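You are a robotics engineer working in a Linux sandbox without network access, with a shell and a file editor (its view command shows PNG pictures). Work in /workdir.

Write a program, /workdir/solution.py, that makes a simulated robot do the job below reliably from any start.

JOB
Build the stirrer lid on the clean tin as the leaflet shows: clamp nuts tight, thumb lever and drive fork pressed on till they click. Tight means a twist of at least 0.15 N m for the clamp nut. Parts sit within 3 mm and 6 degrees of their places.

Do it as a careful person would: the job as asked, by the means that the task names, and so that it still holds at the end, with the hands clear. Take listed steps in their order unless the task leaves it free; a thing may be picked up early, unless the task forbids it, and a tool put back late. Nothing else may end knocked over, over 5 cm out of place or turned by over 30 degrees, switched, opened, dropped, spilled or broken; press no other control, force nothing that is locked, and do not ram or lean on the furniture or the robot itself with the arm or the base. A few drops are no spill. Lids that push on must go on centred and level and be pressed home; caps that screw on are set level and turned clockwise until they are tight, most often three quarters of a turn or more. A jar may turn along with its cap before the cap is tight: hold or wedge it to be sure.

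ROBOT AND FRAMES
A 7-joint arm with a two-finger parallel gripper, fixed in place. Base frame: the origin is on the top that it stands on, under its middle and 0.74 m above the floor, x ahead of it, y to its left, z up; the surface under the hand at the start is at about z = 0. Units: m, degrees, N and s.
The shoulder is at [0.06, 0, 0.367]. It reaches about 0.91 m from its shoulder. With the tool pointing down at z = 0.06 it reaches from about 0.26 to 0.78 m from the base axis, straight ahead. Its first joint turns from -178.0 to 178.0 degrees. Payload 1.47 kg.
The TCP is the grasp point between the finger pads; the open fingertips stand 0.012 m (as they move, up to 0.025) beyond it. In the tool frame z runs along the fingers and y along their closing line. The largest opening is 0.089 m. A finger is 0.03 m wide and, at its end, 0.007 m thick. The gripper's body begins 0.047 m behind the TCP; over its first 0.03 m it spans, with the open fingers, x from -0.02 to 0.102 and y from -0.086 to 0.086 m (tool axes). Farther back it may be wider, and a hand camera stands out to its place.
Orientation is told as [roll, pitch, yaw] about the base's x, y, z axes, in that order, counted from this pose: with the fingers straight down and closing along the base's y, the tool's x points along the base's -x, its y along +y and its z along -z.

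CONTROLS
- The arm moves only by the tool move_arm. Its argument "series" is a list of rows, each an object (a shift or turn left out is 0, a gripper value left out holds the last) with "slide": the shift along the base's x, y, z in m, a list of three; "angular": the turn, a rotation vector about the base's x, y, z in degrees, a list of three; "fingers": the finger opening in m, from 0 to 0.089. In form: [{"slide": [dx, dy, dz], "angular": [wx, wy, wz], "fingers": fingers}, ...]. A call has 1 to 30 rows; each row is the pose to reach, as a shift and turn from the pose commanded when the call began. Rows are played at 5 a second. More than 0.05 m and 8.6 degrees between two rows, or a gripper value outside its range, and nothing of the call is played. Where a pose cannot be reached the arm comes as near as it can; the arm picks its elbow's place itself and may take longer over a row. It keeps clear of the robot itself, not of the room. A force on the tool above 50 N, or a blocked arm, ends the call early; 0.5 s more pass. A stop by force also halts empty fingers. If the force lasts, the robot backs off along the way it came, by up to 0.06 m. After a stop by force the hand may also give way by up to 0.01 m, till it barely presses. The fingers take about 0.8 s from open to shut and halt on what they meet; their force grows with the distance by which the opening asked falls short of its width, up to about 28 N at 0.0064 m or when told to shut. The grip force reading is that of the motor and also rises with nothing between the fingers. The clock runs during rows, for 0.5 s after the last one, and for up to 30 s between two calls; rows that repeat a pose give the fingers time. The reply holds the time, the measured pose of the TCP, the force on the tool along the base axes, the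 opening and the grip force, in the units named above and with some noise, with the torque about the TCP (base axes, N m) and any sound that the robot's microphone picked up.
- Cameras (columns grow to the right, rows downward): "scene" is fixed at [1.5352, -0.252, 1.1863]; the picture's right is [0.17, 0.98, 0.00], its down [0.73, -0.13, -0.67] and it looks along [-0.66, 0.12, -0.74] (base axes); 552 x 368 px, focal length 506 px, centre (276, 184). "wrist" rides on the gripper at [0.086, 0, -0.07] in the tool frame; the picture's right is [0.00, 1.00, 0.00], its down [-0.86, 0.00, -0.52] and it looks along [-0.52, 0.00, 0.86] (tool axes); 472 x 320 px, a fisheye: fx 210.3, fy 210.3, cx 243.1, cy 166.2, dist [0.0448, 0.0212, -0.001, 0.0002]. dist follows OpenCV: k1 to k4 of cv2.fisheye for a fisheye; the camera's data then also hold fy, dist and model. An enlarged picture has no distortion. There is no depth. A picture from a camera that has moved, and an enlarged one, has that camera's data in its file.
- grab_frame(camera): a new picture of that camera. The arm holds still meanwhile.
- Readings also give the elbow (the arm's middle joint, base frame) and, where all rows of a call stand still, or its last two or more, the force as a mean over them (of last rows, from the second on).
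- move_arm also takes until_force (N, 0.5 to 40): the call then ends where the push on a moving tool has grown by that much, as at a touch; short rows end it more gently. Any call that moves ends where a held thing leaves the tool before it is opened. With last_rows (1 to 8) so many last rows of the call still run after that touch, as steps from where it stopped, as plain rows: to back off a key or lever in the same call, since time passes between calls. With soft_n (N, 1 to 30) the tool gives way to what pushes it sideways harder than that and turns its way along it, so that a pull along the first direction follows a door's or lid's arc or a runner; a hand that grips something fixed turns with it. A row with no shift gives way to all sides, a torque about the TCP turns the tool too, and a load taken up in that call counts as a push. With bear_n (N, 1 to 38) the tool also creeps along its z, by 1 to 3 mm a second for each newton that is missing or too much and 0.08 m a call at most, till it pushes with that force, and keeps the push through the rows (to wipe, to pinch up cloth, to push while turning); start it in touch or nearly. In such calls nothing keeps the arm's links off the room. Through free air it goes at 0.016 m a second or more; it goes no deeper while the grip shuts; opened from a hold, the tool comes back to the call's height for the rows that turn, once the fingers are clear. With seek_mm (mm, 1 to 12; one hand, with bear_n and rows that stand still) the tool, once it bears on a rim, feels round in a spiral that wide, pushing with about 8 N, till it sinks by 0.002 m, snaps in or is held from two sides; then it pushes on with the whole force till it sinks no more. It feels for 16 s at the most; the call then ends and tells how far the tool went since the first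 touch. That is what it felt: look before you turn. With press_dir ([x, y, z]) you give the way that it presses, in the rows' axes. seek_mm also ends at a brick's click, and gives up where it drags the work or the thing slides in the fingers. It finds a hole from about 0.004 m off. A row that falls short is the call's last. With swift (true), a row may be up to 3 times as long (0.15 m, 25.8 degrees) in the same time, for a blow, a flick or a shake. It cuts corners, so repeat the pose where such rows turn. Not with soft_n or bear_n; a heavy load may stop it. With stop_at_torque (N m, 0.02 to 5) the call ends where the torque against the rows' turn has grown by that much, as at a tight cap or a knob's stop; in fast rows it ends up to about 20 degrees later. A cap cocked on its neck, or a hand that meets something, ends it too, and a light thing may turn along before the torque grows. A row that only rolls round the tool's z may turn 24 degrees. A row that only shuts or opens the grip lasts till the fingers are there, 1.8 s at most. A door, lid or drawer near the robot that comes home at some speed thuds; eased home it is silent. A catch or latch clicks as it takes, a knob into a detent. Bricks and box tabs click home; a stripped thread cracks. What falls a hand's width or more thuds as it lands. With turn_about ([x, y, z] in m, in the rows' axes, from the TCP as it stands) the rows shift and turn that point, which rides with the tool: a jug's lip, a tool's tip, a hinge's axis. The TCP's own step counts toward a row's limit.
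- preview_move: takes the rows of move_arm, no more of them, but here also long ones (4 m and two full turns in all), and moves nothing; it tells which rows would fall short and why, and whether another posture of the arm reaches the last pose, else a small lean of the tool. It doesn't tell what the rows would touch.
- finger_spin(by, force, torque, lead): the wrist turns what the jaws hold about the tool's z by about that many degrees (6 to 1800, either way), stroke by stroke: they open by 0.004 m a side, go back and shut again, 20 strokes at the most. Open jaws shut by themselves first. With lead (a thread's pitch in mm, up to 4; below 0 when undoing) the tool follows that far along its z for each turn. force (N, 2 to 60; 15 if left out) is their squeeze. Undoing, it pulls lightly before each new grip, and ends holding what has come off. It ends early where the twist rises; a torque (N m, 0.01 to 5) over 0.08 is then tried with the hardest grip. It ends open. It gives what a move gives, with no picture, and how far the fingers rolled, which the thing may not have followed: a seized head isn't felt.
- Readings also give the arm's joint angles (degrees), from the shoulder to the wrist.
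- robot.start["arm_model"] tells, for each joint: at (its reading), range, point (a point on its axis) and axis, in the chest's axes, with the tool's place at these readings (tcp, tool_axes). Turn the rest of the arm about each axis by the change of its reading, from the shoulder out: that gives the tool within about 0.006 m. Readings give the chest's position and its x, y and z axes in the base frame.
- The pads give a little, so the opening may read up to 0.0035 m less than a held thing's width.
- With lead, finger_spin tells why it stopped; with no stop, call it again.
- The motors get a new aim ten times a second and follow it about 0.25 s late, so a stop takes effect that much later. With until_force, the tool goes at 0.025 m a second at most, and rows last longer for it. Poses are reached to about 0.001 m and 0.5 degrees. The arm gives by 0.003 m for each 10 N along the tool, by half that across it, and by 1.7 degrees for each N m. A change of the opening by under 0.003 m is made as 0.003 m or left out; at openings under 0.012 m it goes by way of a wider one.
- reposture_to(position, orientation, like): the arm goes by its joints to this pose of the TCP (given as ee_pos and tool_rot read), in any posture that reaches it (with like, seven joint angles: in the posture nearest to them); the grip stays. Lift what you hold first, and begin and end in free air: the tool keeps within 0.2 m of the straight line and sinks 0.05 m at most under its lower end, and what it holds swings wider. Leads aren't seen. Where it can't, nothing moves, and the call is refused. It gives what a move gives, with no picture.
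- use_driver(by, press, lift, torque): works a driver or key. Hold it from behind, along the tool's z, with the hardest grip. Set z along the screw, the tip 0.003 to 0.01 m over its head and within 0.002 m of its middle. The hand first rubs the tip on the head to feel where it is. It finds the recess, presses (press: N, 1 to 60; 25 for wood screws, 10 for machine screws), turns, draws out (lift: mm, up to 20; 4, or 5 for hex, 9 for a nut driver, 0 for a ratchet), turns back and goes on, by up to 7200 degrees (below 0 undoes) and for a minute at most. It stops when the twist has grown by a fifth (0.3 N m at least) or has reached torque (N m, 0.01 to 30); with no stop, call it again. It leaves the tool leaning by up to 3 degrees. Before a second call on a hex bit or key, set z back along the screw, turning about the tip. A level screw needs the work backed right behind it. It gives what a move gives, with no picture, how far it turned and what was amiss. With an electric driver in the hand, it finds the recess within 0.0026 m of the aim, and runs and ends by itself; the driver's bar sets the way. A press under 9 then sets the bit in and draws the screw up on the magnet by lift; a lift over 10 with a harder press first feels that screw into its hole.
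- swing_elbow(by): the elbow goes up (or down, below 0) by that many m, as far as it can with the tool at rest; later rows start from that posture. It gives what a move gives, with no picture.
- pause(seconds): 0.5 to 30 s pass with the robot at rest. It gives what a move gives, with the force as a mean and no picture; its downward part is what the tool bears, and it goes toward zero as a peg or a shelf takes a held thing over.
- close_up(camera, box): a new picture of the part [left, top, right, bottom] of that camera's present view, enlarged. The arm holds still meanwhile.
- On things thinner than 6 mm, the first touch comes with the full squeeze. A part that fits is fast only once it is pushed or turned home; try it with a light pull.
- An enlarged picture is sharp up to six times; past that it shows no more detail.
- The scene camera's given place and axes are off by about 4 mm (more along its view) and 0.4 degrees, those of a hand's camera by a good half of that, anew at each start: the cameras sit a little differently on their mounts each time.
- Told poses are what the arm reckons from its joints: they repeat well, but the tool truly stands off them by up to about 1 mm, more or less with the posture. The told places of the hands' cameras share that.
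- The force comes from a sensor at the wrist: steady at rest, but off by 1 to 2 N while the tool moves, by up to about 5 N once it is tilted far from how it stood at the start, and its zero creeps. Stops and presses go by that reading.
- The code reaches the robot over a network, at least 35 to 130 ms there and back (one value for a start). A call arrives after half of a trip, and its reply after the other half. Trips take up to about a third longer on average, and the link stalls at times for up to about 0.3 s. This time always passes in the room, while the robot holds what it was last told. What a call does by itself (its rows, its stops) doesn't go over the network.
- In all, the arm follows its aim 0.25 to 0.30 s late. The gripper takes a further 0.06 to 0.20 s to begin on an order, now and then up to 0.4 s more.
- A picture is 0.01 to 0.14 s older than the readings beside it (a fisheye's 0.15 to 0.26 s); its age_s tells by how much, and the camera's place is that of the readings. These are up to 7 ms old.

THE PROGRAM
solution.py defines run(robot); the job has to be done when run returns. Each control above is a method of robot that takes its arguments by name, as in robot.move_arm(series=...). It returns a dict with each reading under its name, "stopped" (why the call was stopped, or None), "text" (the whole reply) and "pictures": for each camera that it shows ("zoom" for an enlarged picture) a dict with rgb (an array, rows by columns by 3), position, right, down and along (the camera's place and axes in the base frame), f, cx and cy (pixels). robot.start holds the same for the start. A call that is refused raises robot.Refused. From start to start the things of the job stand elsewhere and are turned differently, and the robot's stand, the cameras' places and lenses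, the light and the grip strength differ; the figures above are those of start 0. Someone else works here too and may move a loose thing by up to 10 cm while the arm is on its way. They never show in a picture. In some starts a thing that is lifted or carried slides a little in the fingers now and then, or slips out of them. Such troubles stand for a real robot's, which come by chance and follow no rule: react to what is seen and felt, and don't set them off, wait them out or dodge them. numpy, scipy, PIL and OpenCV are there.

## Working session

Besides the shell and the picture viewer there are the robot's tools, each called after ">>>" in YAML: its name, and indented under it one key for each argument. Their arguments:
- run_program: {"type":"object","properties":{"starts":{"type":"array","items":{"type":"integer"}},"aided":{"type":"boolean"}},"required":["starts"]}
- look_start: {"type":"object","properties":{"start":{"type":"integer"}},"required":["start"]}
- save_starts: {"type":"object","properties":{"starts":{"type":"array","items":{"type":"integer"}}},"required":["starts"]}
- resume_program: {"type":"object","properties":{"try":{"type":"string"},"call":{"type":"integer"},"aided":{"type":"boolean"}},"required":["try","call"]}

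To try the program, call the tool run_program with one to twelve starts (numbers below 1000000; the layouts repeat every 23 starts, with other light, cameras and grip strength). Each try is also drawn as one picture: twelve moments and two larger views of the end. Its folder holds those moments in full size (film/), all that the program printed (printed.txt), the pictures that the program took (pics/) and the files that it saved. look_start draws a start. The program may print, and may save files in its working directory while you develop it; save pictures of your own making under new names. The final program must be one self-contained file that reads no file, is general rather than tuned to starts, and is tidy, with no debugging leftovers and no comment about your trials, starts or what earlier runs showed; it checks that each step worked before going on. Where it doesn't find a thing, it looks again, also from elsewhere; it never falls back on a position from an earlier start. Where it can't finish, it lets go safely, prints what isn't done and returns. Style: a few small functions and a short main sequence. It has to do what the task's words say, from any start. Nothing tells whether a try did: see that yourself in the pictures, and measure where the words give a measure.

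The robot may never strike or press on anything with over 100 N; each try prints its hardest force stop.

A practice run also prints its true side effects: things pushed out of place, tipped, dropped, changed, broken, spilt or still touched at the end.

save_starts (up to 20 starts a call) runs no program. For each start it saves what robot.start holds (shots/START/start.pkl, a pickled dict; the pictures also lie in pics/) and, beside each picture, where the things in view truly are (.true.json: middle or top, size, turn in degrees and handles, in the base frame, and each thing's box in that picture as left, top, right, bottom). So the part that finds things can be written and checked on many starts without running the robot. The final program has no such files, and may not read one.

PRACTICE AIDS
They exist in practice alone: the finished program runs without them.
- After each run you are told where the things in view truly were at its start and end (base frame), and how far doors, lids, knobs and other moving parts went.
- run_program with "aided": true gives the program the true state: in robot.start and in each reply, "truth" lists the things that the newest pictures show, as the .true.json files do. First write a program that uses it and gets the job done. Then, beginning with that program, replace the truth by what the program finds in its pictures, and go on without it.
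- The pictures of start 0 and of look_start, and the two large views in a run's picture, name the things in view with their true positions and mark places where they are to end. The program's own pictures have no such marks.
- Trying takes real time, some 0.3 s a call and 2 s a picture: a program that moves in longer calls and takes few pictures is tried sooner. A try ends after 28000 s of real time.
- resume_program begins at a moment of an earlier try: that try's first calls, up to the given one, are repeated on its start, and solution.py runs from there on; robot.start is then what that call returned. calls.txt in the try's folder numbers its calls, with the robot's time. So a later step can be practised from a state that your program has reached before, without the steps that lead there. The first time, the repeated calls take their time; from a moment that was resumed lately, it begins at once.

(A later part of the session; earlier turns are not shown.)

```bash
cd /workdir && python3 final.py && wc solution.py && cp solution.py tmp/final_v2.py && cp -r src tmp/src_052 && sed -n 1,330p solution.py
```

```text
undefined set()
unused {'__post_init__', 'run', '__init__', '_'}
1715 lines; longest 141 [654, 839, 858, 995]
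 1715 11639 91264 solution.py
"""Builds the stirrer lid on the tin.

Things are found and measured by fitting simple shapes to the edges in the hand camera's pictures. Each part is then
fetched, lined up by sight, lowered by feel, pressed or screwed home and inspected; after a setback the step is tried again.
"""
import itertools
from collections import namedtuple
from contextlib import suppress
from dataclasses import dataclass, field
from functools import lru_cache, partial

import cv2
import numpy as np
from numpy.linalg import inv, norm
from scipy.spatial.transform import Rotation

# Lengths are in mm and angles in degrees; a pose is a 4 x 4 matrix.

X, Y, Z = np.eye(3)


def pose(place=(0, 0, 0), turn=(0, 0, 0)):
    """Pose from a place and a rotation vector."""
    T = np.eye(4)
    T[:3, :3] = Rotation.from_rotvec(np.radians(turn)).as_matrix()
    T[:3, 3] = place
    return T


def turned(axis, angle):
    return pose(turn=axis * angle)


def turn_of(T):
    return np.degrees(Rotation.from_matrix(T[..., :3, :3]).as_rotvec())


def carry(T, points):
    """The points moved by a pose, or by each of several poses."""
    return points @ np.swapaxes(T[..., :3, :3], -1, -2) + (T[:3, 3] if T.ndim == 2 else T[:, None, :3, 3])


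def raised(T, height):
    return pose(Z * height) @ T


def unit(v):
    return v / (norm(v, axis=-1, keepdims=True) + 1e-12)


# ---------------------------------------------------------------- shapes

def box(x, y, z, corner=0.0, frame=np.eye(4), sign=1):
    """A block over three ranges, with rounded upright corners; sign -1 cuts it away."""
    low, high = np.transpose([x, y, z])
    return frame @ pose((low + high) / 2), np.abs(high - low) / 2, corner, sign


def rod(radius, z, x=0.0, y=0.0, frame=np.eye(4), sign=1):
    return box((x - radius, x + radius), (y - radius, y + radius), z, radius, frame, sign)


def outline(half, corner, step):
    """Points round a rounded rectangle, and their outward normals."""
    points, normals = [], []
    for k, (sx, sy) in enumerate([(1, 1), (-1, 1), (-1, -1), (1, -1)]):
        centre = (half[:2] - corner) * (sx, sy)
        arc = (np.arange(n := round(1.57 * corner / step)) + 0.5) / max(n, 1)
        for a in (k + arc) * np.pi / 2:
            normals.append((np.cos(a), np.sin(a)))
            points.append(centre + corner * np.array(normals[-1]))
        out = np.array([(0, 1), (-1, 0), (0, -1), (1, 0)][k])
        length = 2 * (half[k % 2] - corner)
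        for s in (np.arange(n := int(np.ceil(length / step - 1e-6))) + 0.5) / max(n, 1):
            normals.append(out)
            points.append(centre + corner * out + s * length * np.array([-out[1], out[0]]))
    return np.pad(np.reshape(points, (-1, 2)), ((0, 0), (0, 1))), np.pad(np.reshape(normals, (-1, 2)), ((0, 0), (0, 1)))


class Shape:
    """A union of blocks, less the cut ones. It knows its distance field and its edges."""

    def __init__(self, *blocks, step=2.0):
        frames, halves, corners, signs = map(np.array, zip(*blocks))
        self.blocks, self.step = blocks, step
        self.into = inv(frames).astype(np.float32)
        self.half, self.corner, self.solid = halves.astype(np.float32), corners.astype(np.float32), signs > 0
        rims, uprights = [], []
        for T, half, corner, sign in blocks:
            R = T[:3, :3]
            points, normals = outline(half, corner, step)
            for end in (-1, 1):
                rims.append(np.hstack([carry(T, points + end * half[2] * Z), normals @ R.T,
                                       np.tile(end * R[:, 2], (len(points), 1))]))
            count = int(np.ceil(2 * half[2] / step))
            centres = {(sx * (half[0] - corner) + 0.0, sy * (half[1] - corner) + 0.0) for sx in (-1, 1) for sy in (-1, 1)}
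            for (x, y), z in itertools.product(centres, (np.arange(count) + 0.5) / count * 2 - 1):
                if corner == 0:
                    rims.append([np.r_[carry(T, np.array([x, y, z * half[2]])), R[:, 0], R[:, 1]]])
                elif sign > 0:
                    uprights.append(np.r_[carry(T, np.array([x, y, z * half[2]])), R[:, 2], corner])
        point, a, b = np.split(np.vstack(rims), 3, axis=1)
        filled = sum(self.distance(point + 0.2 * (i * a + j * b)) < 0 for i in (-1, 1) for j in (-1, 1))
        self.points, self.tangents = point[filled % 2 == 1], np.cross(a, b)[filled % 2 == 1]
        self.uprights = np.reshape(uprights, (-1, 7))
        self.middle = (self.points.min(0) + self.points.max(0)) / 2
        self.radius = norm(self.points - self.middle, axis=1).max()
        cloud = np.random.default_rng(0).uniform(self.points.min(0), self.points.max(0), (3000, 3))
        self.core = cloud[self.distance(cloud) < -0.3][:60]

    def distance(self, points):
        """Signed distance, a little short of the true one off the corners."""
        p = np.reshape(points, (-1, 3)).astype(np.float32).T
        q = np.abs(self.into[:, :3, :3] @ p + self.into[:, :3, 3:]) - self.half[..., None]
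        r = self.corner[:, None]
        x, y = q[:, 0] + r, q[:, 1] + r
        d = np.maximum(np.hypot(np.maximum(x, 0), np.maximum(y, 0)) + np.minimum(np.maximum(x, y), 0) - r, q[:, 2])
        d = np.maximum(d[self.solid].min(0), -d[~self.solid].min(0, initial=np.inf))
        return d.reshape(np.shape(points)[:-1])

    def free_way(self, points, ends):
        """How far one gets from each point toward its end before entering the shape; infinite if all the way."""
        length = norm(ends - points, axis=1)
        rays, gone = (ends - points) / length[:, None], np.full(len(points), 0.6)
        hit, live = np.zeros(len(points), bool), np.arange(len(points))
        while len(live):
            d = self.distance(points[live] + rays[live] * gone[live, None])
            hit[live] = d < -0.08
            gone[live] += np.where(d < -0.08, d, np.maximum(d, np.minimum(0.5 * gone[live], 2)))
            live = live[~hit[live] & (gone[live] < length[live])]
        return np.where(hit, gone, np.inf)

    def hides(self, points, eye):
        return np.isfinite(self.free_way(points, eye))

    def edges(self, eye):
        """The edge points and their directions that are seen from the eye."""
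        centre, axis, radius = np.split(self.uprights, [3, 6], axis=1)
        toward = eye - centre
        toward -= axis * np.sum(toward * axis, 1, keepdims=True)
        cos = np.minimum(radius / (norm(toward, axis=1, keepdims=True) + 1e-9), 1)
        sides = np.vstack([centre + radius * (cos * unit(toward) + s * np.sqrt(1 - cos ** 2) * unit(np.cross(axis, toward)))
                           for s in (-1, 1)])
        bare = self.distance(sides) > -0.02
        points = np.vstack([self.points, sides[bare]])
        tangents = np.vstack([self.tangents, np.vstack([axis, axis])[bare]])
        seen = ~self.hides(points, eye) & (np.abs(np.sum(unit(eye - points) * tangents, 1)) < 0.97)
        return points[seen], tangents[seen]

    def skin(self, step):
        """Points all over the surface."""
        points = []
        for T, half, corner, _ in self.blocks:
            for inset in np.arange(0, half[:2].min(), step):
                ring = outline(half - inset, max(corner - inset, 0), step)[0]
                points += [carry(T, ring + z * Z) for z in np.linspace(-1, 1, 2 if inset else 2 + int(2 * half[2] / step)) * half[2]]
        points = np.vstack(points)
        return points[self.distance(points) > -0.1]


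FINGERTIP = 25.0  # how far the nearly shut fingertips stand beyond the TCP


def fingertip(opening):
    return FINGERTIP - 56.3 + np.sqrt(56.3 ** 2 - (opening / 2 - 8.5) ** 2)


@lru_cache(None)
def finger_shape(opening):
    """The fingers and their links in the tool frame."""
    tip, y = fingertip(opening), opening / 2
    fingers = [box(x, (s * (y + y0), s * (y + y1)), z) for s in (-1, 1) for x, y0, y1, z in [
        ((-16, 16), 0, 7, (tip - 41, tip)), ((-8.5, 8.5), 5, 13.5, (tip - 41, tip - 8)),
        ((-15, 15), 1, 19, (-50, tip - 40)), ((-9, 9), 10, 36, (-60, tip - 48))]]
    return Shape(*fingers, box((-9, 9), (-55 - 0.75 * y, 55 + 0.75 * y), (-85, tip - 55)), step=6)


PALM = Shape(box((-28, 35), (-54, 54), (-90, -45), 12), box((-39, 41), (-55, 55), (-155, -90), 20),
             box((-58, -30), (-28, 28), (-122, -77)), rod(45, (-290, -155)), box((35, 90), (-8, 8), (-135, -85)),
             box((-15, 15), (-15, 15), (-28, 4), frame=pose((86, 0, -70), (0, -31, 0))), step=8)
STAND = Shape(box((-137, 137), (-137, 213), (0, 100)), rod(68, (100, 370), 60), rod(35, (100, 900), -100, 165), step=20)
STUDS = [turned(Z, a) for a in (55, 125, -125, -55)]  # seen from the lid's middle, 44 mm out

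JIG = Shape(box((-94.5, 115), (-75, 75), (0, 5.5)), rod(60, (5.5, 24)), rod(55.1, (24, 132)),
            rod(51, (12, 132), sign=-1), box((65.6, 77.3), (-19.5, 19.5), (5.5, 130), 1.5),
            *[rod(2.5, (130, 146.5), 71.5, y) for y in (-15, 15)], step=4)
PADDLE = Shape(rod(49.3, (0, 5)), rod(43, (0, 5), sign=-1), rod(7.1, (5, 49)), rod(3.95, (49, 181)),
               *[box((7, 44.5), (-1, 1), (-19, 19), frame=turned(Z, a) @ pose((0, 0, 25), (20, 0, 0))) for a in (0, 180)],
               step=3)
LID = Shape(rod(50, (0, 10)), rod(57.8, (10, 13.8)), rod(12.75, (13.8, 32.3)), rod(4.45, (0, 32.3), sign=-1),
            box((-72.2, -19.7), (-16.6, 16.6), (13.8, 24.1)), box((-67.8, -23.4), (-13.55, 13.55), (19.9, 24.1), sign=-1),
            box((22.3, 37.5), (-7.6, 7.6), (13.8, 43.6), 1), box((26.3, 33.5), (-3.6, 3.6), (43.6, 52.7)),
            box((51.3, 124.2), (-10.6, 10.6), (10.2, 24.1), 2), rod(2.7, (24.1, 34.6), 61.9),
            *[rod(2.85, (13.8, 36.5), 44, frame=T) for T in STUDS],
            *[box((48, 56), (y - 1.2, y + 1.2), (13.8, 17), frame=T) for T in STUDS for y in (-10.5, 10.5)], step=2.5)
SEAL = Shape(rod(9.9, (0, 13.9)), rod(4.4, (0, 13.9), sign=-1), step=1.3)
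CLAMP = Shape(box((-9, 21.8), (-7.85, 7.85), (0, 11.7)), box((15.7, 21.8), (-7.85, 7.85), (-11.7, 0)),
              rod(3.6, (0, 11.7), sign=-1), step=1.6)
NUT = Shape(rod(6.95, (0, 13.5)), rod(10.9, (13.5, 27)), rod(3.1, (0, 11), sign=-1), step=1.3)
SLIDE = Shape(box((-20.5, 20.5), (-11.85, 11.85), (0, 4.6)), box((-6.2, 6.2), (-5.85, 5.85), (4.6, 24), 1.5), step=1.6)
SPRING = Shape(rod(6.2, (0, 17)), rod(5.2, (0, 17), sign=-1), step=1.3)
LEVER = Shape(box((-9.5, 72.1), (-8.85, 8.85), (0, 11.5), 2), box((-4.4, 4.4), (-4.4, 4.4), (0, 11.5), sign=-1))
FORK = Shape(rod(9, (0, 11)), rod(4.35, (0, 11), sign=-1), box((-23.8, 23.8), (-5.9, 5.9), (11, 18.9)),
             *[box((s * 17.3, s * 23.8), (-4.6, 4.6), (18.9, 29.2)) for s in (-1, 1)], step=1.6)
REST = Shape(box((-100, 100), (-13.5, 13.5), (0, 12)), step=4)
PAGE = pose((0, -96, 1.5), (-29.6, 0, 0))
BLACK_PANEL = box((-45.5, 45.5), (-31.5, 31.5), (-1, 0), frame=PAGE @ pose((150.5, -1, 43.5), 90 * X))
LEAFLET = Shape(box((-210, 210), (-96, 96), (0, 1.5)), box((-210, 210), (0, 3), (0, 304), frame=PAGE),
                *[box((x + 0.8, x + 99.8), (-0.5, 0), (z + 0.8, z + 87.5), frame=PAGE)
                  for x in (-201.2, -100.6, 0, 100.6) for z in (7.5, 95.8, 184.1)],
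                BLACK_PANEL, step=10)


def flats(axis, width, centre, half, cost=0):
    """A place for the pads: the closing direction, the width, and points on the plane midway between the faces."""
    grid = np.stack(np.meshgrid(*[np.linspace(-h, h, 7 if h else 1) for h in half]), -1).reshape(-1, 3)
    return [(axis, width, grid + centre, cost)]


def barrel(radius, centre, half, cost=0, every=15):
    """Places for the pads on an upright cylinder."""
    return [flats(carry(turned(Z, angle), X), 2 * radius, centre, Z * half, cost)[0] for angle in range(0, 180, every)]


@dataclass(eq=False)
class Kind:
    """A sort of thing. The rests are the turns in which it can lie; from each the hand can bring it to an earlier one."""
    name: str
    shape: Shape
    hue: float = None  # the angle of its tint from red toward yellow; grey things have none
    rests: list = field(default_factory=lambda: [(0, 0, 0)])
    fold: int = 1  # how often in a turn about its z it looks the same
    count: int = 1
    usual: int = 0  # the rest in which it is laid out
    leans: list = ()  # turns from which it tips into the first rest
    shiny: bool = False
    faint: float = 0.12  # the least strength of its tint
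    pinches: list = ()

    def __post_init__(self):
        self.rests, self.leans = ([self.laid(pose(turn=turn)) for turn in turns] for turns in (self.rests, self.leans))

    def laid(self, turn):
        """The pose in which it stands on the origin, so turned."""
        points = carry(turn, self.shape.points)
        return pose(-(points.min(0) + points.max(0) * (1, 1, 0)) * (0.5, 0.5, 1)) @ turn

    def contrast(self, colours):
        """The channels in which its edges show best."""
        if self.shiny:
            return np.dstack([0.4 * colours[..., 0], np.tanh(colours[..., 1:] / 0.7)])
        return colours * np.float32([1.7, 1.3, 1.3])

    def paint(self, colours, tolerance=22):
        """How well each colour suits it, from 0 to 1."""
        red, yellow = np.moveaxis(np.nan_to_num(colours[..., 1:]), -1, 0)
        strength = np.hypot(red, yellow)
        if self.hue is None:
            return np.clip((0.4 - strength) / 0.25, 0, 1)
        off = np.abs((np.degrees(np.arctan2(yellow, red)) - self.hue + 180) % 360 - 180)
        return np.clip((strength - self.faint) / 0.15, 0, 1) * np.clip((tolerance - off) / 10, 0, 1)


ROUND = 24
UPRIGHT, LYING, OVERTURNED, SIDES = (0, 0, 0), (0, -90, 0), (180, 0, 0), [(90, 0, 0), (-90, 0, 0)]
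KINDS = {kind.name: kind for kind in [
    Kind("jig", JIG),
    Kind("leaflet", LEAFLET),
    Kind("lid", LID, pinches=barrel(12.9, Z * 25, 6) + flats(Y, 15.6, (30, 0, 34), (6, 0, 8)) + flats(X, 15.6, (30, 0, 37), (0, 6, 5))
         + [pinch for T in STUDS for pinch in barrel(3, carry(T, 44 * X + 29 * Z), 7, 6, 30)]),
    Kind("paddle", PADDLE, None, [UPRIGHT, (0, -104.5, 0)], 2, pinches=barrel(4, Z * 165, 13) + barrel(4, Z * 130, 13, 3)),
    Kind("lever", LEVER, -3, [UPRIGHT, *SIDES, OVERTURNED], leans=[(35, 0, 0), (-35, 0, 0), (78, 0, 0)],
         pinches=flats(Y, 18, (5, 0, 7), (12, 0, 4)) + flats(X, 82, (31.3, 0, 5.7), (0, 6, 5), 3)),
    Kind("seal", SEAL, 180, [UPRIGHT, LYING], ROUND, pinches=barrel(10, Z * 8.5, 4.5)),
    Kind("clamp", CLAMP, 48, [(0, -26, 0), (0, 90, 0), OVERTURNED, *SIDES], count=4, leans=[UPRIGHT],
         pinches=flats(Y, 16, (6, 0, 7.5), (12, 0, 3.5)) + flats(Y, 16, (3, 0, 4), (7, 0, 4), 4)
         + flats(X, 31, (6.4, 0, 6), (0, 7, 5)) + flats(Z, 12, (0, 0, 6), (9, 7, 0))),
    Kind("nut", NUT, 78, [UPRIGHT, LYING, OVERTURNED], ROUND, 4, usual=1, shiny=True, pinches=barrel(11, Z * 22, 5)),
    Kind("slide", SLIDE, None, [UPRIGHT, (107, 0, 0), (0, 126, 0)], 2, leans=[(25, 0, 0), (0, 35, 0)],
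         pinches=flats(Y, 12, (0, 0, 17), (5, 0, 6)) + flats(X, 12.5, (0, 0, 17), (0, 4, 6))
         + flats(Y, 24, (0, 0, 2.3), (16, 0, 2), 4) + flats(X, 41, (0, 0, 2.3), (0, 10, 2), 4)),
    Kind("fork", FORK, None, [UPRIGHT, (100.5, 0, 0), OVERTURNED], 2, usual=1,
         pinches=flats(X, 48, (0, 0, 19), (0, 5, 7)) + flats(Y, 18, (0, 0, 7), (0, 0, 4)) + flats(X, 18, (0, 0, 5), (0, 0, 4), 2)),
    Kind("spring", SPRING, None, [UPRIGHT, LYING], ROUND, pinches=barrel(6.3, Z * 12, 5)),
    Kind("clamp rest", REST, 70, fold=2, faint=0.04)]}


@dataclass(eq=False)
class Thing:
    kind: Kind
    pose: np.ndarray
    score: float = 0.0  # how well it matched the pictures
    loose: bool = True  # not yet in its place
    fast: bool = False  # felt to be on its thread or pressed on, so that it must not be pulled

    @property
    def middle(self):
        return carry(self.pose, self.kind.shape.middle)

    @property
    def points(self):
        return carry(self.pose, self.kind.shape.points)

    def hides(self, points, eye):
        back = inv(self.pose)
        return self.kind.shape.hides(carry(back, points), carry(back, eye))


# ---------------------------------------------------------------- seeing

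@dataclass
class Camera:
    """What is learnt about the hand camera: its true pose seen from the told one, and the tint of the table."""
    mount: np.ndarray = field(default_factory=pose)
    white: np.ndarray = field(default_factory=lambda: np.zeros(2, np.float32))


class Picture:
    """A flat picture from the hand camera; its channels are brightness, red over green and green over blue, as logarithms."""

    def __init__(self, logs, told, camera, focal, centre, tool, opening):
        self.told, self.camera, self.focal, self.centre = told, camera, focal, centre
        self.tool, self.opening = tool, opening
        logs = cv2.GaussianBlur(logs, (0, 0), 0.8)
        self.image = np.dstack([logs.mean(2), -np.diff(logs, axis=2)])

    @property
    def pose(self):
        return self.told @ self.camera.mount
```

>>> run_program:
  starts: [18,19,20,21,22,101]

```text
start 18: the program ran to its end; ended at 1871 s after 1407 calls; force stops 0; side effects: none; picture: runs/053_start18/film.png
truly, at the start (base frame, m): stirrer paddle middle [0.203, 0.22, 0.092], turned -178.0 degrees; stirrer lid middle [0.8, -0.206, 0.027], turned 131.0 degrees; shaft seal middle [0.621, -0.229, 0.007], turned -30.0 degrees; rim clamp middle [0.541, 0.075, 0.007], turned 6.0 degrees; rim clamp middle [0.329, 0.017, 0.007], turned -96.0 degrees; rim clamp middle [0.242, -0.056, 0.007], turned -83.0 degrees; rim clamp middle [0.708, 0.011, 0.007], turned -122.0 degrees; pouring slide middle [0.34, -0.146, 0.012], turned 25.0 degrees; lever spring middle [0.389, 0.092, 0.009], turned 11.0 degrees; clamp nut middle [0.385, -0.077, 0.011], turned 160.0 degrees; clamp nut middle [0.632, 0.034, 0.011], turned 10.0 degrees; clamp nut middle [0.46, 0.22, 0.011], turned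 100.0 degrees; clamp nut middle [0.473, 0.058, 0.011], turned 171.0 degrees; thumb lever middle [0.722, -0.33, 0.006], turned 90.0 degrees; drive fork middle [0.645, -0.285, 0.008], turned 170.0 degrees; clamp rest middle [0.424, 0.184, 0.006], turned 135.0 degrees
truly, at the end (base frame, m): stirrer paddle middle [0.53, -0.106, 0.104], turned 133.0 degrees; stirrer lid middle [0.511, -0.086, 0.152], turned 134.0 degrees; shaft seal middle [0.531, -0.106, 0.165], turned -36.0 degrees; rim clamp middle [0.52, -0.155, 0.14], turned -101.0 degrees; rim clamp middle [0.48, -0.114, 0.14], turned -170.0 degrees; rim clamp middle [0.539, -0.055, 0.14], turned 79.0 degrees; rim clamp middle [0.579, -0.097, 0.14], turned 10.0 degrees; pouring slide middle [0.562, -0.139, 0.157], turned 134.0 degrees; lever spring middle [0.487, -0.061, 0.16], turned -41.0 degrees; clamp nut middle [0.486, -0.112, 0.166], turned 64.0 degrees; clamp nut middle [0.538, -0.062, 0.166], turned -111.0 degrees; clamp nut middle [0.573, -0.098, 0.166], turned 133.0 degrees; clamp nut middle [0.522, -0.148, 0.166], turned 71.0 degrees; thumb lever middle [0.487, -0.062, 0.176], turned 134.0 degrees; drive fork middle [0.53, -0.106, 0.198], turned -47.0 degrees
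Trying again: the clamp is not where it was.
Trying again: the clamp is not where it was.
Trying again: the clamp lies otherwise than it seemed.
Trying again: the nut slipped out of the hand.

start 19: the program ran to its end; ended at 1761 s after 1244 calls; force stops 0; side effects: none; picture: runs/053_start19/film.png
truly, at the start (base frame, m): stirrer paddle middle [0.611, 0.193, 0.092], turned 60.0 degrees; stirrer lid middle [0.218, 0.001, 0.027], turned -90.0 degrees; shaft seal middle [0.646, 0.013, 0.007], turned 77.0 degrees; rim clamp middle [0.726, 0.283, 0.007], turned 168.0 degrees; rim clamp middle [0.457, -0.066, 0.007], turned 50.0 degrees; rim clamp middle [0.724, 0.207, 0.007], turned -150.0 degrees; rim clamp middle [0.704, -0.101, 0.007], turned -95.0 degrees; pouring slide middle [0.412, -0.001, 0.012], turned -18.0 degrees; lever spring middle [0.81, -0.016, 0.009], turned -17.0 degrees; clamp nut middle [0.732, 0.118, 0.011], turned 68.0 degrees; clamp nut middle [0.882, 0.059, 0.011], turned -136.0 degrees; clamp nut middle [0.457, 0.247, 0.011], turned 23.0 degrees; clamp nut middle [0.634, -0.088, 0.011], turned 136.0 degrees; thumb lever middle [0.409, 0.247, 0.006], turned -87.0 degrees; drive fork middle [0.206, 0.141, 0.008], turned -172.0 degrees; clamp rest middle [0.68, -0.03, 0.006], turned 0.0 degrees
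truly, at the end (base frame, m): stirrer paddle middle [0.399, 0.1, 0.104], turned -1.0 degrees; stirrer lid middle [0.425, 0.1, 0.152], turned 1.0 degrees; shaft seal middle [0.4, 0.1, 0.166], turned 93.0 degrees; rim clamp middle [0.428, 0.059, 0.14], turned -55.0 degrees; rim clamp middle [0.427, 0.141, 0.14], turned 56.0 degrees; rim clamp middle [0.37, 0.058, 0.14], turned -125.0 degrees; rim clamp middle [0.37, 0.141, 0.14], turned 125.0 degrees; pouring slide middle [0.353, 0.099, 0.157], turned -179.0 degrees; lever spring middle [0.461, 0.1, 0.16], turned -34.0 degrees; clamp nut middle [0.424, 0.136, 0.166], turned -20.0 degrees; clamp nut middle [0.424, 0.064, 0.166], turned 52.0 degrees; clamp nut middle [0.374, 0.064, 0.166], turned -66.0 degrees; clamp nut middle [0.373, 0.136, 0.166], turned -94.0 degrees; thumb lever middle [0.46, 0.1, 0.176], turned -1.0 degrees; drive fork middle [0.399, 0.1, 0.198], turned -180.0 degrees
Trying again: the nut was missed by the grip.

start 20: the program ran to its end; ended at 612 s after 682 calls; force stops 0; side effects: none; picture: runs/053_start20/film.png
truly, at the start (base frame, m): stirrer paddle middle [0.223, -0.124, 0.092], turned -128.0 degrees; stirrer lid middle [0.087, -0.64, 0.027], turned 45.0 degrees; shaft seal middle [0.079, -0.279, 0.007], turned 132.0 degrees; rim clamp middle [0.487, -0.244, 0.007], turned -85.0 degrees; rim clamp middle [0.3, -0.247, 0.007], turned 107.0 degrees; rim clamp middle [0.219, -0.485, 0.007], turned 142.0 degrees; rim clamp middle [0.441, -0.331, 0.007], turned -136.0 degrees; pouring slide middle [0.292, -0.445, 0.012], turned -20.0 degrees; lever spring middle [0.194, -0.216, 0.009], turned 86.0 degrees; clamp nut middle [0.256, 0.055, 0.011], turned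 19.0 degrees; clamp nut middle [0.329, -0.368, 0.011], turned -94.0 degrees; clamp nut middle [0.531, -0.278, 0.011], turned 3.0 degrees; clamp nut middle [0.378, -0.419, 0.011], turned 64.0 degrees; thumb lever middle [0.037, -0.515, 0.006], turned -73.0 degrees; drive fork middle [-0.115, -0.649, 0.008], turned -16.0 degrees; clamp rest middle [0.431, -0.247, 0.006], turned 45.0 degrees
truly, at the end (base frame, m): stirrer paddle middle [0.142, -0.354, 0.104], turned -136.0 degrees; stirrer lid middle [0.087, -0.64, 0.027], turned 45.0 degrees; rim clamp middle [0.487, -0.244, 0.007], turned -85.0 degrees; rim clamp middle [0.3, -0.247, 0.007], turned 107.0 degrees; rim clamp middle [0.219, -0.485, 0.007], turned 142.0 degrees; rim clamp middle [0.441, -0.331, 0.007], turned -136.0 degrees; pouring slide middle [0.292, -0.445, 0.012], turned -20.0 degrees; lever spring middle [0.194, -0.216, 0.009], turned 86.0 degrees; clamp nut middle [0.256, 0.055, 0.011], turned 19.0 degrees; clamp nut middle [0.329, -0.368, 0.011], turned -94.0 degrees; clamp nut middle [0.531, -0.278, 0.011], turned 3.0 degrees; clamp nut middle [0.378, -0.419, 0.011], turned 64.0 degrees; thumb lever middle [0.037, -0.515, 0.006], turned -73.0 degrees; drive fork middle [-0.115, -0.649, 0.008], turned -16.0 degrees
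Trying again: the lid is not where it was.
Giving up: a lid is nowhere to be seen. Not done: lid, seal, clamp, clamp, clamp, clamp, nut, nut, nut, nut, slide, spring, lever, fork.

start 21: the program ran to its end; ended at 1814 s after 1288 calls; force stops 0; side effects: none; picture: runs/053_start21/film.png
truly, at the start (base frame, m): stirrer paddle middle [0.26, -0.065, 0.092], turned 109.0 degrees; stirrer lid middle [0.465, -0.555, 0.027], turned 61.0 degrees; shaft seal middle [0.264, -0.599, 0.007], turned 62.0 degrees; rim clamp middle [0.441, -0.179, 0.007], turned 103.0 degrees; rim clamp middle [0.487, -0.412, 0.007], turned 104.0 degrees; rim clamp middle [0.283, -0.175, 0.007], turned -4.0 degrees; rim clamp middle [0.451, 0.074, 0.007], turned -109.0 degrees; pouring slide middle [0.468, -0.229, 0.012], turned 170.0 degrees; lever spring middle [0.342, -0.483, 0.009], turned -133.0 degrees; clamp nut middle [0.125, -0.255, 0.011], turned -117.0 degrees; clamp nut middle [0.239, -0.301, 0.011], turned -45.0 degrees; clamp nut middle [0.2, -0.2, 0.011], turned 139.0 degrees; clamp nut middle [0.239, 0.069, 0.011], turned -107.0 degrees; thumb lever middle [0.279, -0.722, 0.006], turned -125.0 degrees; drive fork middle [0.246, -0.485, 0.008], turned 121.0 degrees; clamp rest middle [0.48, -0.07, 0.006], turned 90.0 degrees
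truly, at the end (base frame, m): stirrer lid middle [0.351, -0.322, 0.152], turned 89.0 degrees; shaft seal middle [0.35, -0.349, 0.166], turned 70.0 degrees; rim clamp middle [0.31, -0.319, 0.14], turned 144.0 degrees; rim clamp middle [0.391, -0.378, 0.14], turned -37.0 degrees; rim clamp middle [0.392, -0.32, 0.14], turned 32.0 degrees; rim clamp middle [0.309, -0.377, 0.14], turned -146.0 degrees; pouring slide middle [0.349, -0.394, 0.157], turned 89.0 degrees; clamp nut middle [0.387, -0.324, 0.166], turned -47.0 degrees; clamp nut middle [0.386, -0.374, 0.166], turned 72.0 degrees; clamp nut middle [0.314, -0.373, 0.166], turned 75.0 degrees; clamp nut middle [0.314, -0.323, 0.166], turned 68.0 degrees; thumb lever middle [0.352, -0.288, 0.176], turned 88.0 degrees; drive fork middle [0.35, -0.349, 0.198], turned -91.0 degrees
Trying again: the clamp has turned under its nut.
Trying again: the slide is not where it was.
Trying again: the spring lies otherwise than it seemed.

start 22: the program ran to its end; ended at 1769 s after 1264 calls; force stops 0; side effects: none; picture: runs/053_start22/film.png
truly, at the start (base frame, m): stirrer paddle middle [0.217, 0.178, 0.092], turned 41.0 degrees; stirrer lid middle [0.801, -0.243, 0.027], turned -73.0 degrees; shaft seal middle [0.493, -0.182, 0.007], turned -138.0 degrees; rim clamp middle [0.444, 0.174, 0.007], turned -112.0 degrees; rim clamp middle [0.289, 0.226, 0.007], turned 64.0 degrees; rim clamp middle [0.422, 0.05, 0.007], turned -175.0 degrees; rim clamp middle [0.564, 0.114, 0.007], turned -33.0 degrees; pouring slide middle [0.492, 0.291, 0.012], turned -68.0 degrees; lever spring middle [0.309, -0.035, 0.009], turned 131.0 degrees; clamp nut middle [0.419, -0.105, 0.011], turned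 113.0 degrees; clamp nut middle [0.491, 0.126, 0.011], turned -42.0 degrees; clamp nut middle [0.641, 0.125, 0.011], turned 40.0 degrees; clamp nut middle [0.315, -0.114, 0.011], turned 3.0 degrees; thumb lever middle [0.77, -0.415, 0.006], turned -60.0 degrees; drive fork middle [0.679, -0.122, 0.008], turned 21.0 degrees; clamp rest middle [0.46, 0.219, 0.006], turned 135.0 degrees
truly, at the end (base frame, m): stirrer paddle middle [0.565, -0.073, 0.104], turned -47.0 degrees; stirrer lid middle [0.547, -0.053, 0.152], turned 133.0 degrees; shaft seal middle [0.565, -0.073, 0.165], turned -160.0 degrees; rim clamp middle [0.516, -0.08, 0.14], turned -171.0 degrees; rim clamp middle [0.555, -0.121, 0.14], turned -102.0 degrees; rim clamp middle [0.574, -0.023, 0.14], turned 80.0 degrees; rim clamp middle [0.614, -0.065, 0.14], turned 8.0 degrees; pouring slide middle [0.596, -0.105, 0.157], turned -47.0 degrees; clamp nut middle [0.556, -0.115, 0.166], turned 86.0 degrees; clamp nut middle [0.521, -0.078, 0.166], turned 106.0 degrees; clamp nut middle [0.574, -0.029, 0.166], turned 128.0 degrees; clamp nut middle [0.608, -0.066, 0.166], turned 7.0 degrees; thumb lever middle [0.523, -0.028, 0.176], turned 133.0 degrees; drive fork middle [0.565, -0.073, 0.198], turned 133.0 degrees
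Trying again: the paddle is not where it was.
Trying again: the lever lies otherwise than it seemed.

start 101: the program ran to its end; ended at 1739 s after 1274 calls; force stops 1, the hardest at 50 N; side effects: none; picture: runs/053_start101/film.png
truly, at the start (base frame, m): stirrer paddle middle [0.263, 0.077, 0.092], turned -132.0 degrees; stirrer lid middle [0.81, -0.215, 0.027], turned 169.0 degrees; shaft seal middle [0.359, 0.123, 0.007], turned -58.0 degrees; rim clamp middle [0.328, 0.26, 0.007], turned -50.0 degrees; rim clamp middle [0.378, 0.183, 0.007], turned 80.0 degrees; rim clamp middle [0.575, 0.09, 0.007], turned 86.0 degrees; rim clamp middle [0.248, 0.254, 0.007], turned -17.0 degrees; pouring slide middle [0.797, -0.007, 0.012], turned -158.0 degrees; lever spring middle [0.602, 0.139, 0.009], turned -10.0 degrees; clamp nut middle [0.539, 0.162, 0.011], turned 68.0 degrees; clamp nut middle [0.356, -0.036, 0.011], turned -28.0 degrees; clamp nut middle [0.208, 0.178, 0.011], turned -89.0 degrees; clamp nut middle [0.508, 0.251, 0.011], turned 94.0 degrees; thumb lever middle [0.329, -0.111, 0.006], turned -162.0 degrees; drive fork middle [0.672, -0.116, 0.008], turned -82.0 degrees; clamp rest middle [0.389, 0.29, 0.006], turned 135.0 degrees
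truly, at the end (base frame, m): stirrer paddle middle [0.496, -0.001, 0.104], turned 134.0 degrees; stirrer lid middle [0.477, 0.018, 0.152], turned 134.0 degrees; shaft seal middle [0.496, -0.001, 0.166], turned 170.0 degrees; rim clamp middle [0.446, -0.009, 0.14], turned -171.0 degrees; rim clamp middle [0.505, 0.048, 0.14], turned 78.0 degrees; rim clamp middle [0.545, 0.006, 0.14], turned 9.0 degrees; rim clamp middle [0.486, -0.051, 0.14], turned -102.0 degrees; pouring slide middle [0.527, -0.034, 0.157], turned 133.0 degrees; lever spring middle [0.453, 0.044, 0.16], turned -24.0 degrees; clamp nut middle [0.539, 0.005, 0.166], turned 73.0 degrees; clamp nut middle [0.504, 0.042, 0.166], turned 43.0 degrees; clamp nut middle [0.452, -0.008, 0.166], turned -126.0 degrees; clamp nut middle [0.486, -0.044, 0.166], turned -122.0 degrees; thumb lever middle [0.453, 0.043, 0.176], turned 133.0 degrees; drive fork middle [0.496, -0.001, 0.198], turned 135.0 degrees
Trying again: the paddle does not go in.
Trying again: the lever slipped out of the hand.
```

```bash
cd /workdir && ls runs/053_start20 runs/053_start20/pics | head -40 && ls runs/053_start20/pics | wc -l && awk '{print $4}' runs/053_start20/calls.txt | uniq -c | head -150 | tr '\n' ';' && sed -n 200,300p src/f_bench.py
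```

```text
runs/053_start20:
calls.txt
film
film.png
pics
printed.txt
solution.py

runs/053_start20/pics:
000_scene.json
000_scene.png
000_wrist.json
000_wrist.png
006_zoom.json
006_zoom.png
007_zoom.json
007_zoom.png
008_zoom.json
008_zoom.png
009_zoom.json
009_zoom.png
013_zoom.json
013_zoom.png
014_zoom.json
014_zoom.png
015_zoom.json
015_zoom.png
016_zoom.json
016_zoom.png
019_zoom.json
019_zoom.png
020_zoom.json
020_zoom.png
021_zoom.json
021_zoom.png
022_zoom.json
022_zoom.png
026_zoom.json
026_zoom.png
027_zoom.json
712
      1 move_arm;      2 reposture_to;      1 move_arm;      4 close_up;      1 reposture_to;      1 move_arm;      4 close_up;      1 reposture_to;      1 move_arm;      4 close_up;      1 reposture_to;      1 move_arm;      4 close_up;      1 reposture_to;      1 move_arm;      4 close_up;      1 reposture_to;      1 move_arm;      4 close_up;      1 reposture_to;      1 move_arm;      4 close_up;      1 reposture_to;      1 move_arm;      4 close_up;      1 reposture_to;      1 move_arm;      4 close_up;      1 reposture_to;      1 move_arm;      4 close_up;     11 reposture_to;      3 move_arm;      2 reposture_to;      1 move_arm;      4 close_up;      1 reposture_to;      1 move_arm;      4 close_up;      1 reposture_to;      1 move_arm;      4 close_up;      4 reposture_to;      1 move_arm;      4 close_up;      1 reposture_to;      1 move_arm;      4 close_up;      1 reposture_to;      1 move_arm;      4 close_up;      1 reposture_to;      1 move_arm;      4 close_up;      1 reposture_to;      1 move_arm;      4 close_up;      1 reposture_to;      1 move_arm;      4 close_up;      2 move_arm;      3 reposture_to;      1 move_arm;      4 close_up;      1 move_arm;      4 close_up;      3 move_arm;      2 close_up;      2 move_arm;      2 reposture_to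;      1 move_arm;      2 close_up;      1 move_arm;      2 close_up;      1 move_arm;      2 close_up;      8 move_arm;      1 reposture_to;      1 move_arm;      1 close_up;      1 reposture_to;      1 move_arm;      1 close_up;      1 move_arm;      2 reposture_to;      1 move_arm;      4 close_up;      1 reposture_to;      1 move_arm;      4 close_up;      1 reposture_to;      1 move_arm;      4 close_up;      2 reposture_to;      1 move_arm;      4 close_up;      1 reposture_to;      1 move_arm;      4 close_up;      1 reposture_to;      1 move_arm;      4 close_up;      1 reposture_to;      1 move_arm;      4 close_up;      1 reposture_to;      1 move_arm;      4 close_up;      3 reposture_to;      1 move_arm;      4 close_up;      1 reposture_to;      1 move_arm;      4 close_up;      1 reposture_to;      1 move_arm;      4 close_up;      1 reposture_to;      1 move_arm;      4 close_up;      3 reposture_to;      1 move_arm;      4 close_up;      2 reposture_to;      1 move_arm;      4 close_up;      2 reposture_to;      1 move_arm;      4 close_up;      1 reposture_to;      1 move_arm;      4 close_up;      1 reposture_to;      1 move_arm;      4 close_up;      1 reposture_to;      1 move_arm;      4 close_up;      1 reposture_to;      1 move_arm;      4 close_up;      2 reposture_to;      1 move_arm;      4 close_up;      1 reposture_to;      1 move_arm;      4 close_up;      2 reposture_to;      1 move_arm;      4 close_up;        found = search(kind, pictures, self.things, (spot - reach * (X + Y), spot + reach * (X + Y)), 1, fallen=True)
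        self.things += [thing for thing in found if thing.score > SURE]
        return any(thing.score > SURE for thing in found)

    def find(self, kind):
        """Finds a thing that is missing: near its last place, or else anywhere on the table."""
        with suppress(Setback):
            if kind in self.last_seen and self.look_round(kind, self.last_seen[kind] * (1, 1, 0), 115):
                return
        for pictures in filter(None, itertools.starmap(self.overview, LOOKOUTS * 2)):
            for guess in search(kind, pictures, self.things, TABLE_AREA, 3, fallen=True):
                with suppress(Setback):
                    if self.look_round(kind, np.r_[guess.middle[:2], guess.points[:, 2].min()], 25):
                        return
        raise DeadEnd(f"a {kind.name} is nowhere to be seen")


LOOKOUTS = [(460, 530, (56, 28, 0, -28, -56)), (600, 450, (45, 22, 0, -22, -45)), (330, 450, (70, 35, 0, -35, -70))]
MOUNT_SPREAD = 2.5, 2.5, 2.5, 0.3, 0.3, 0.3
```

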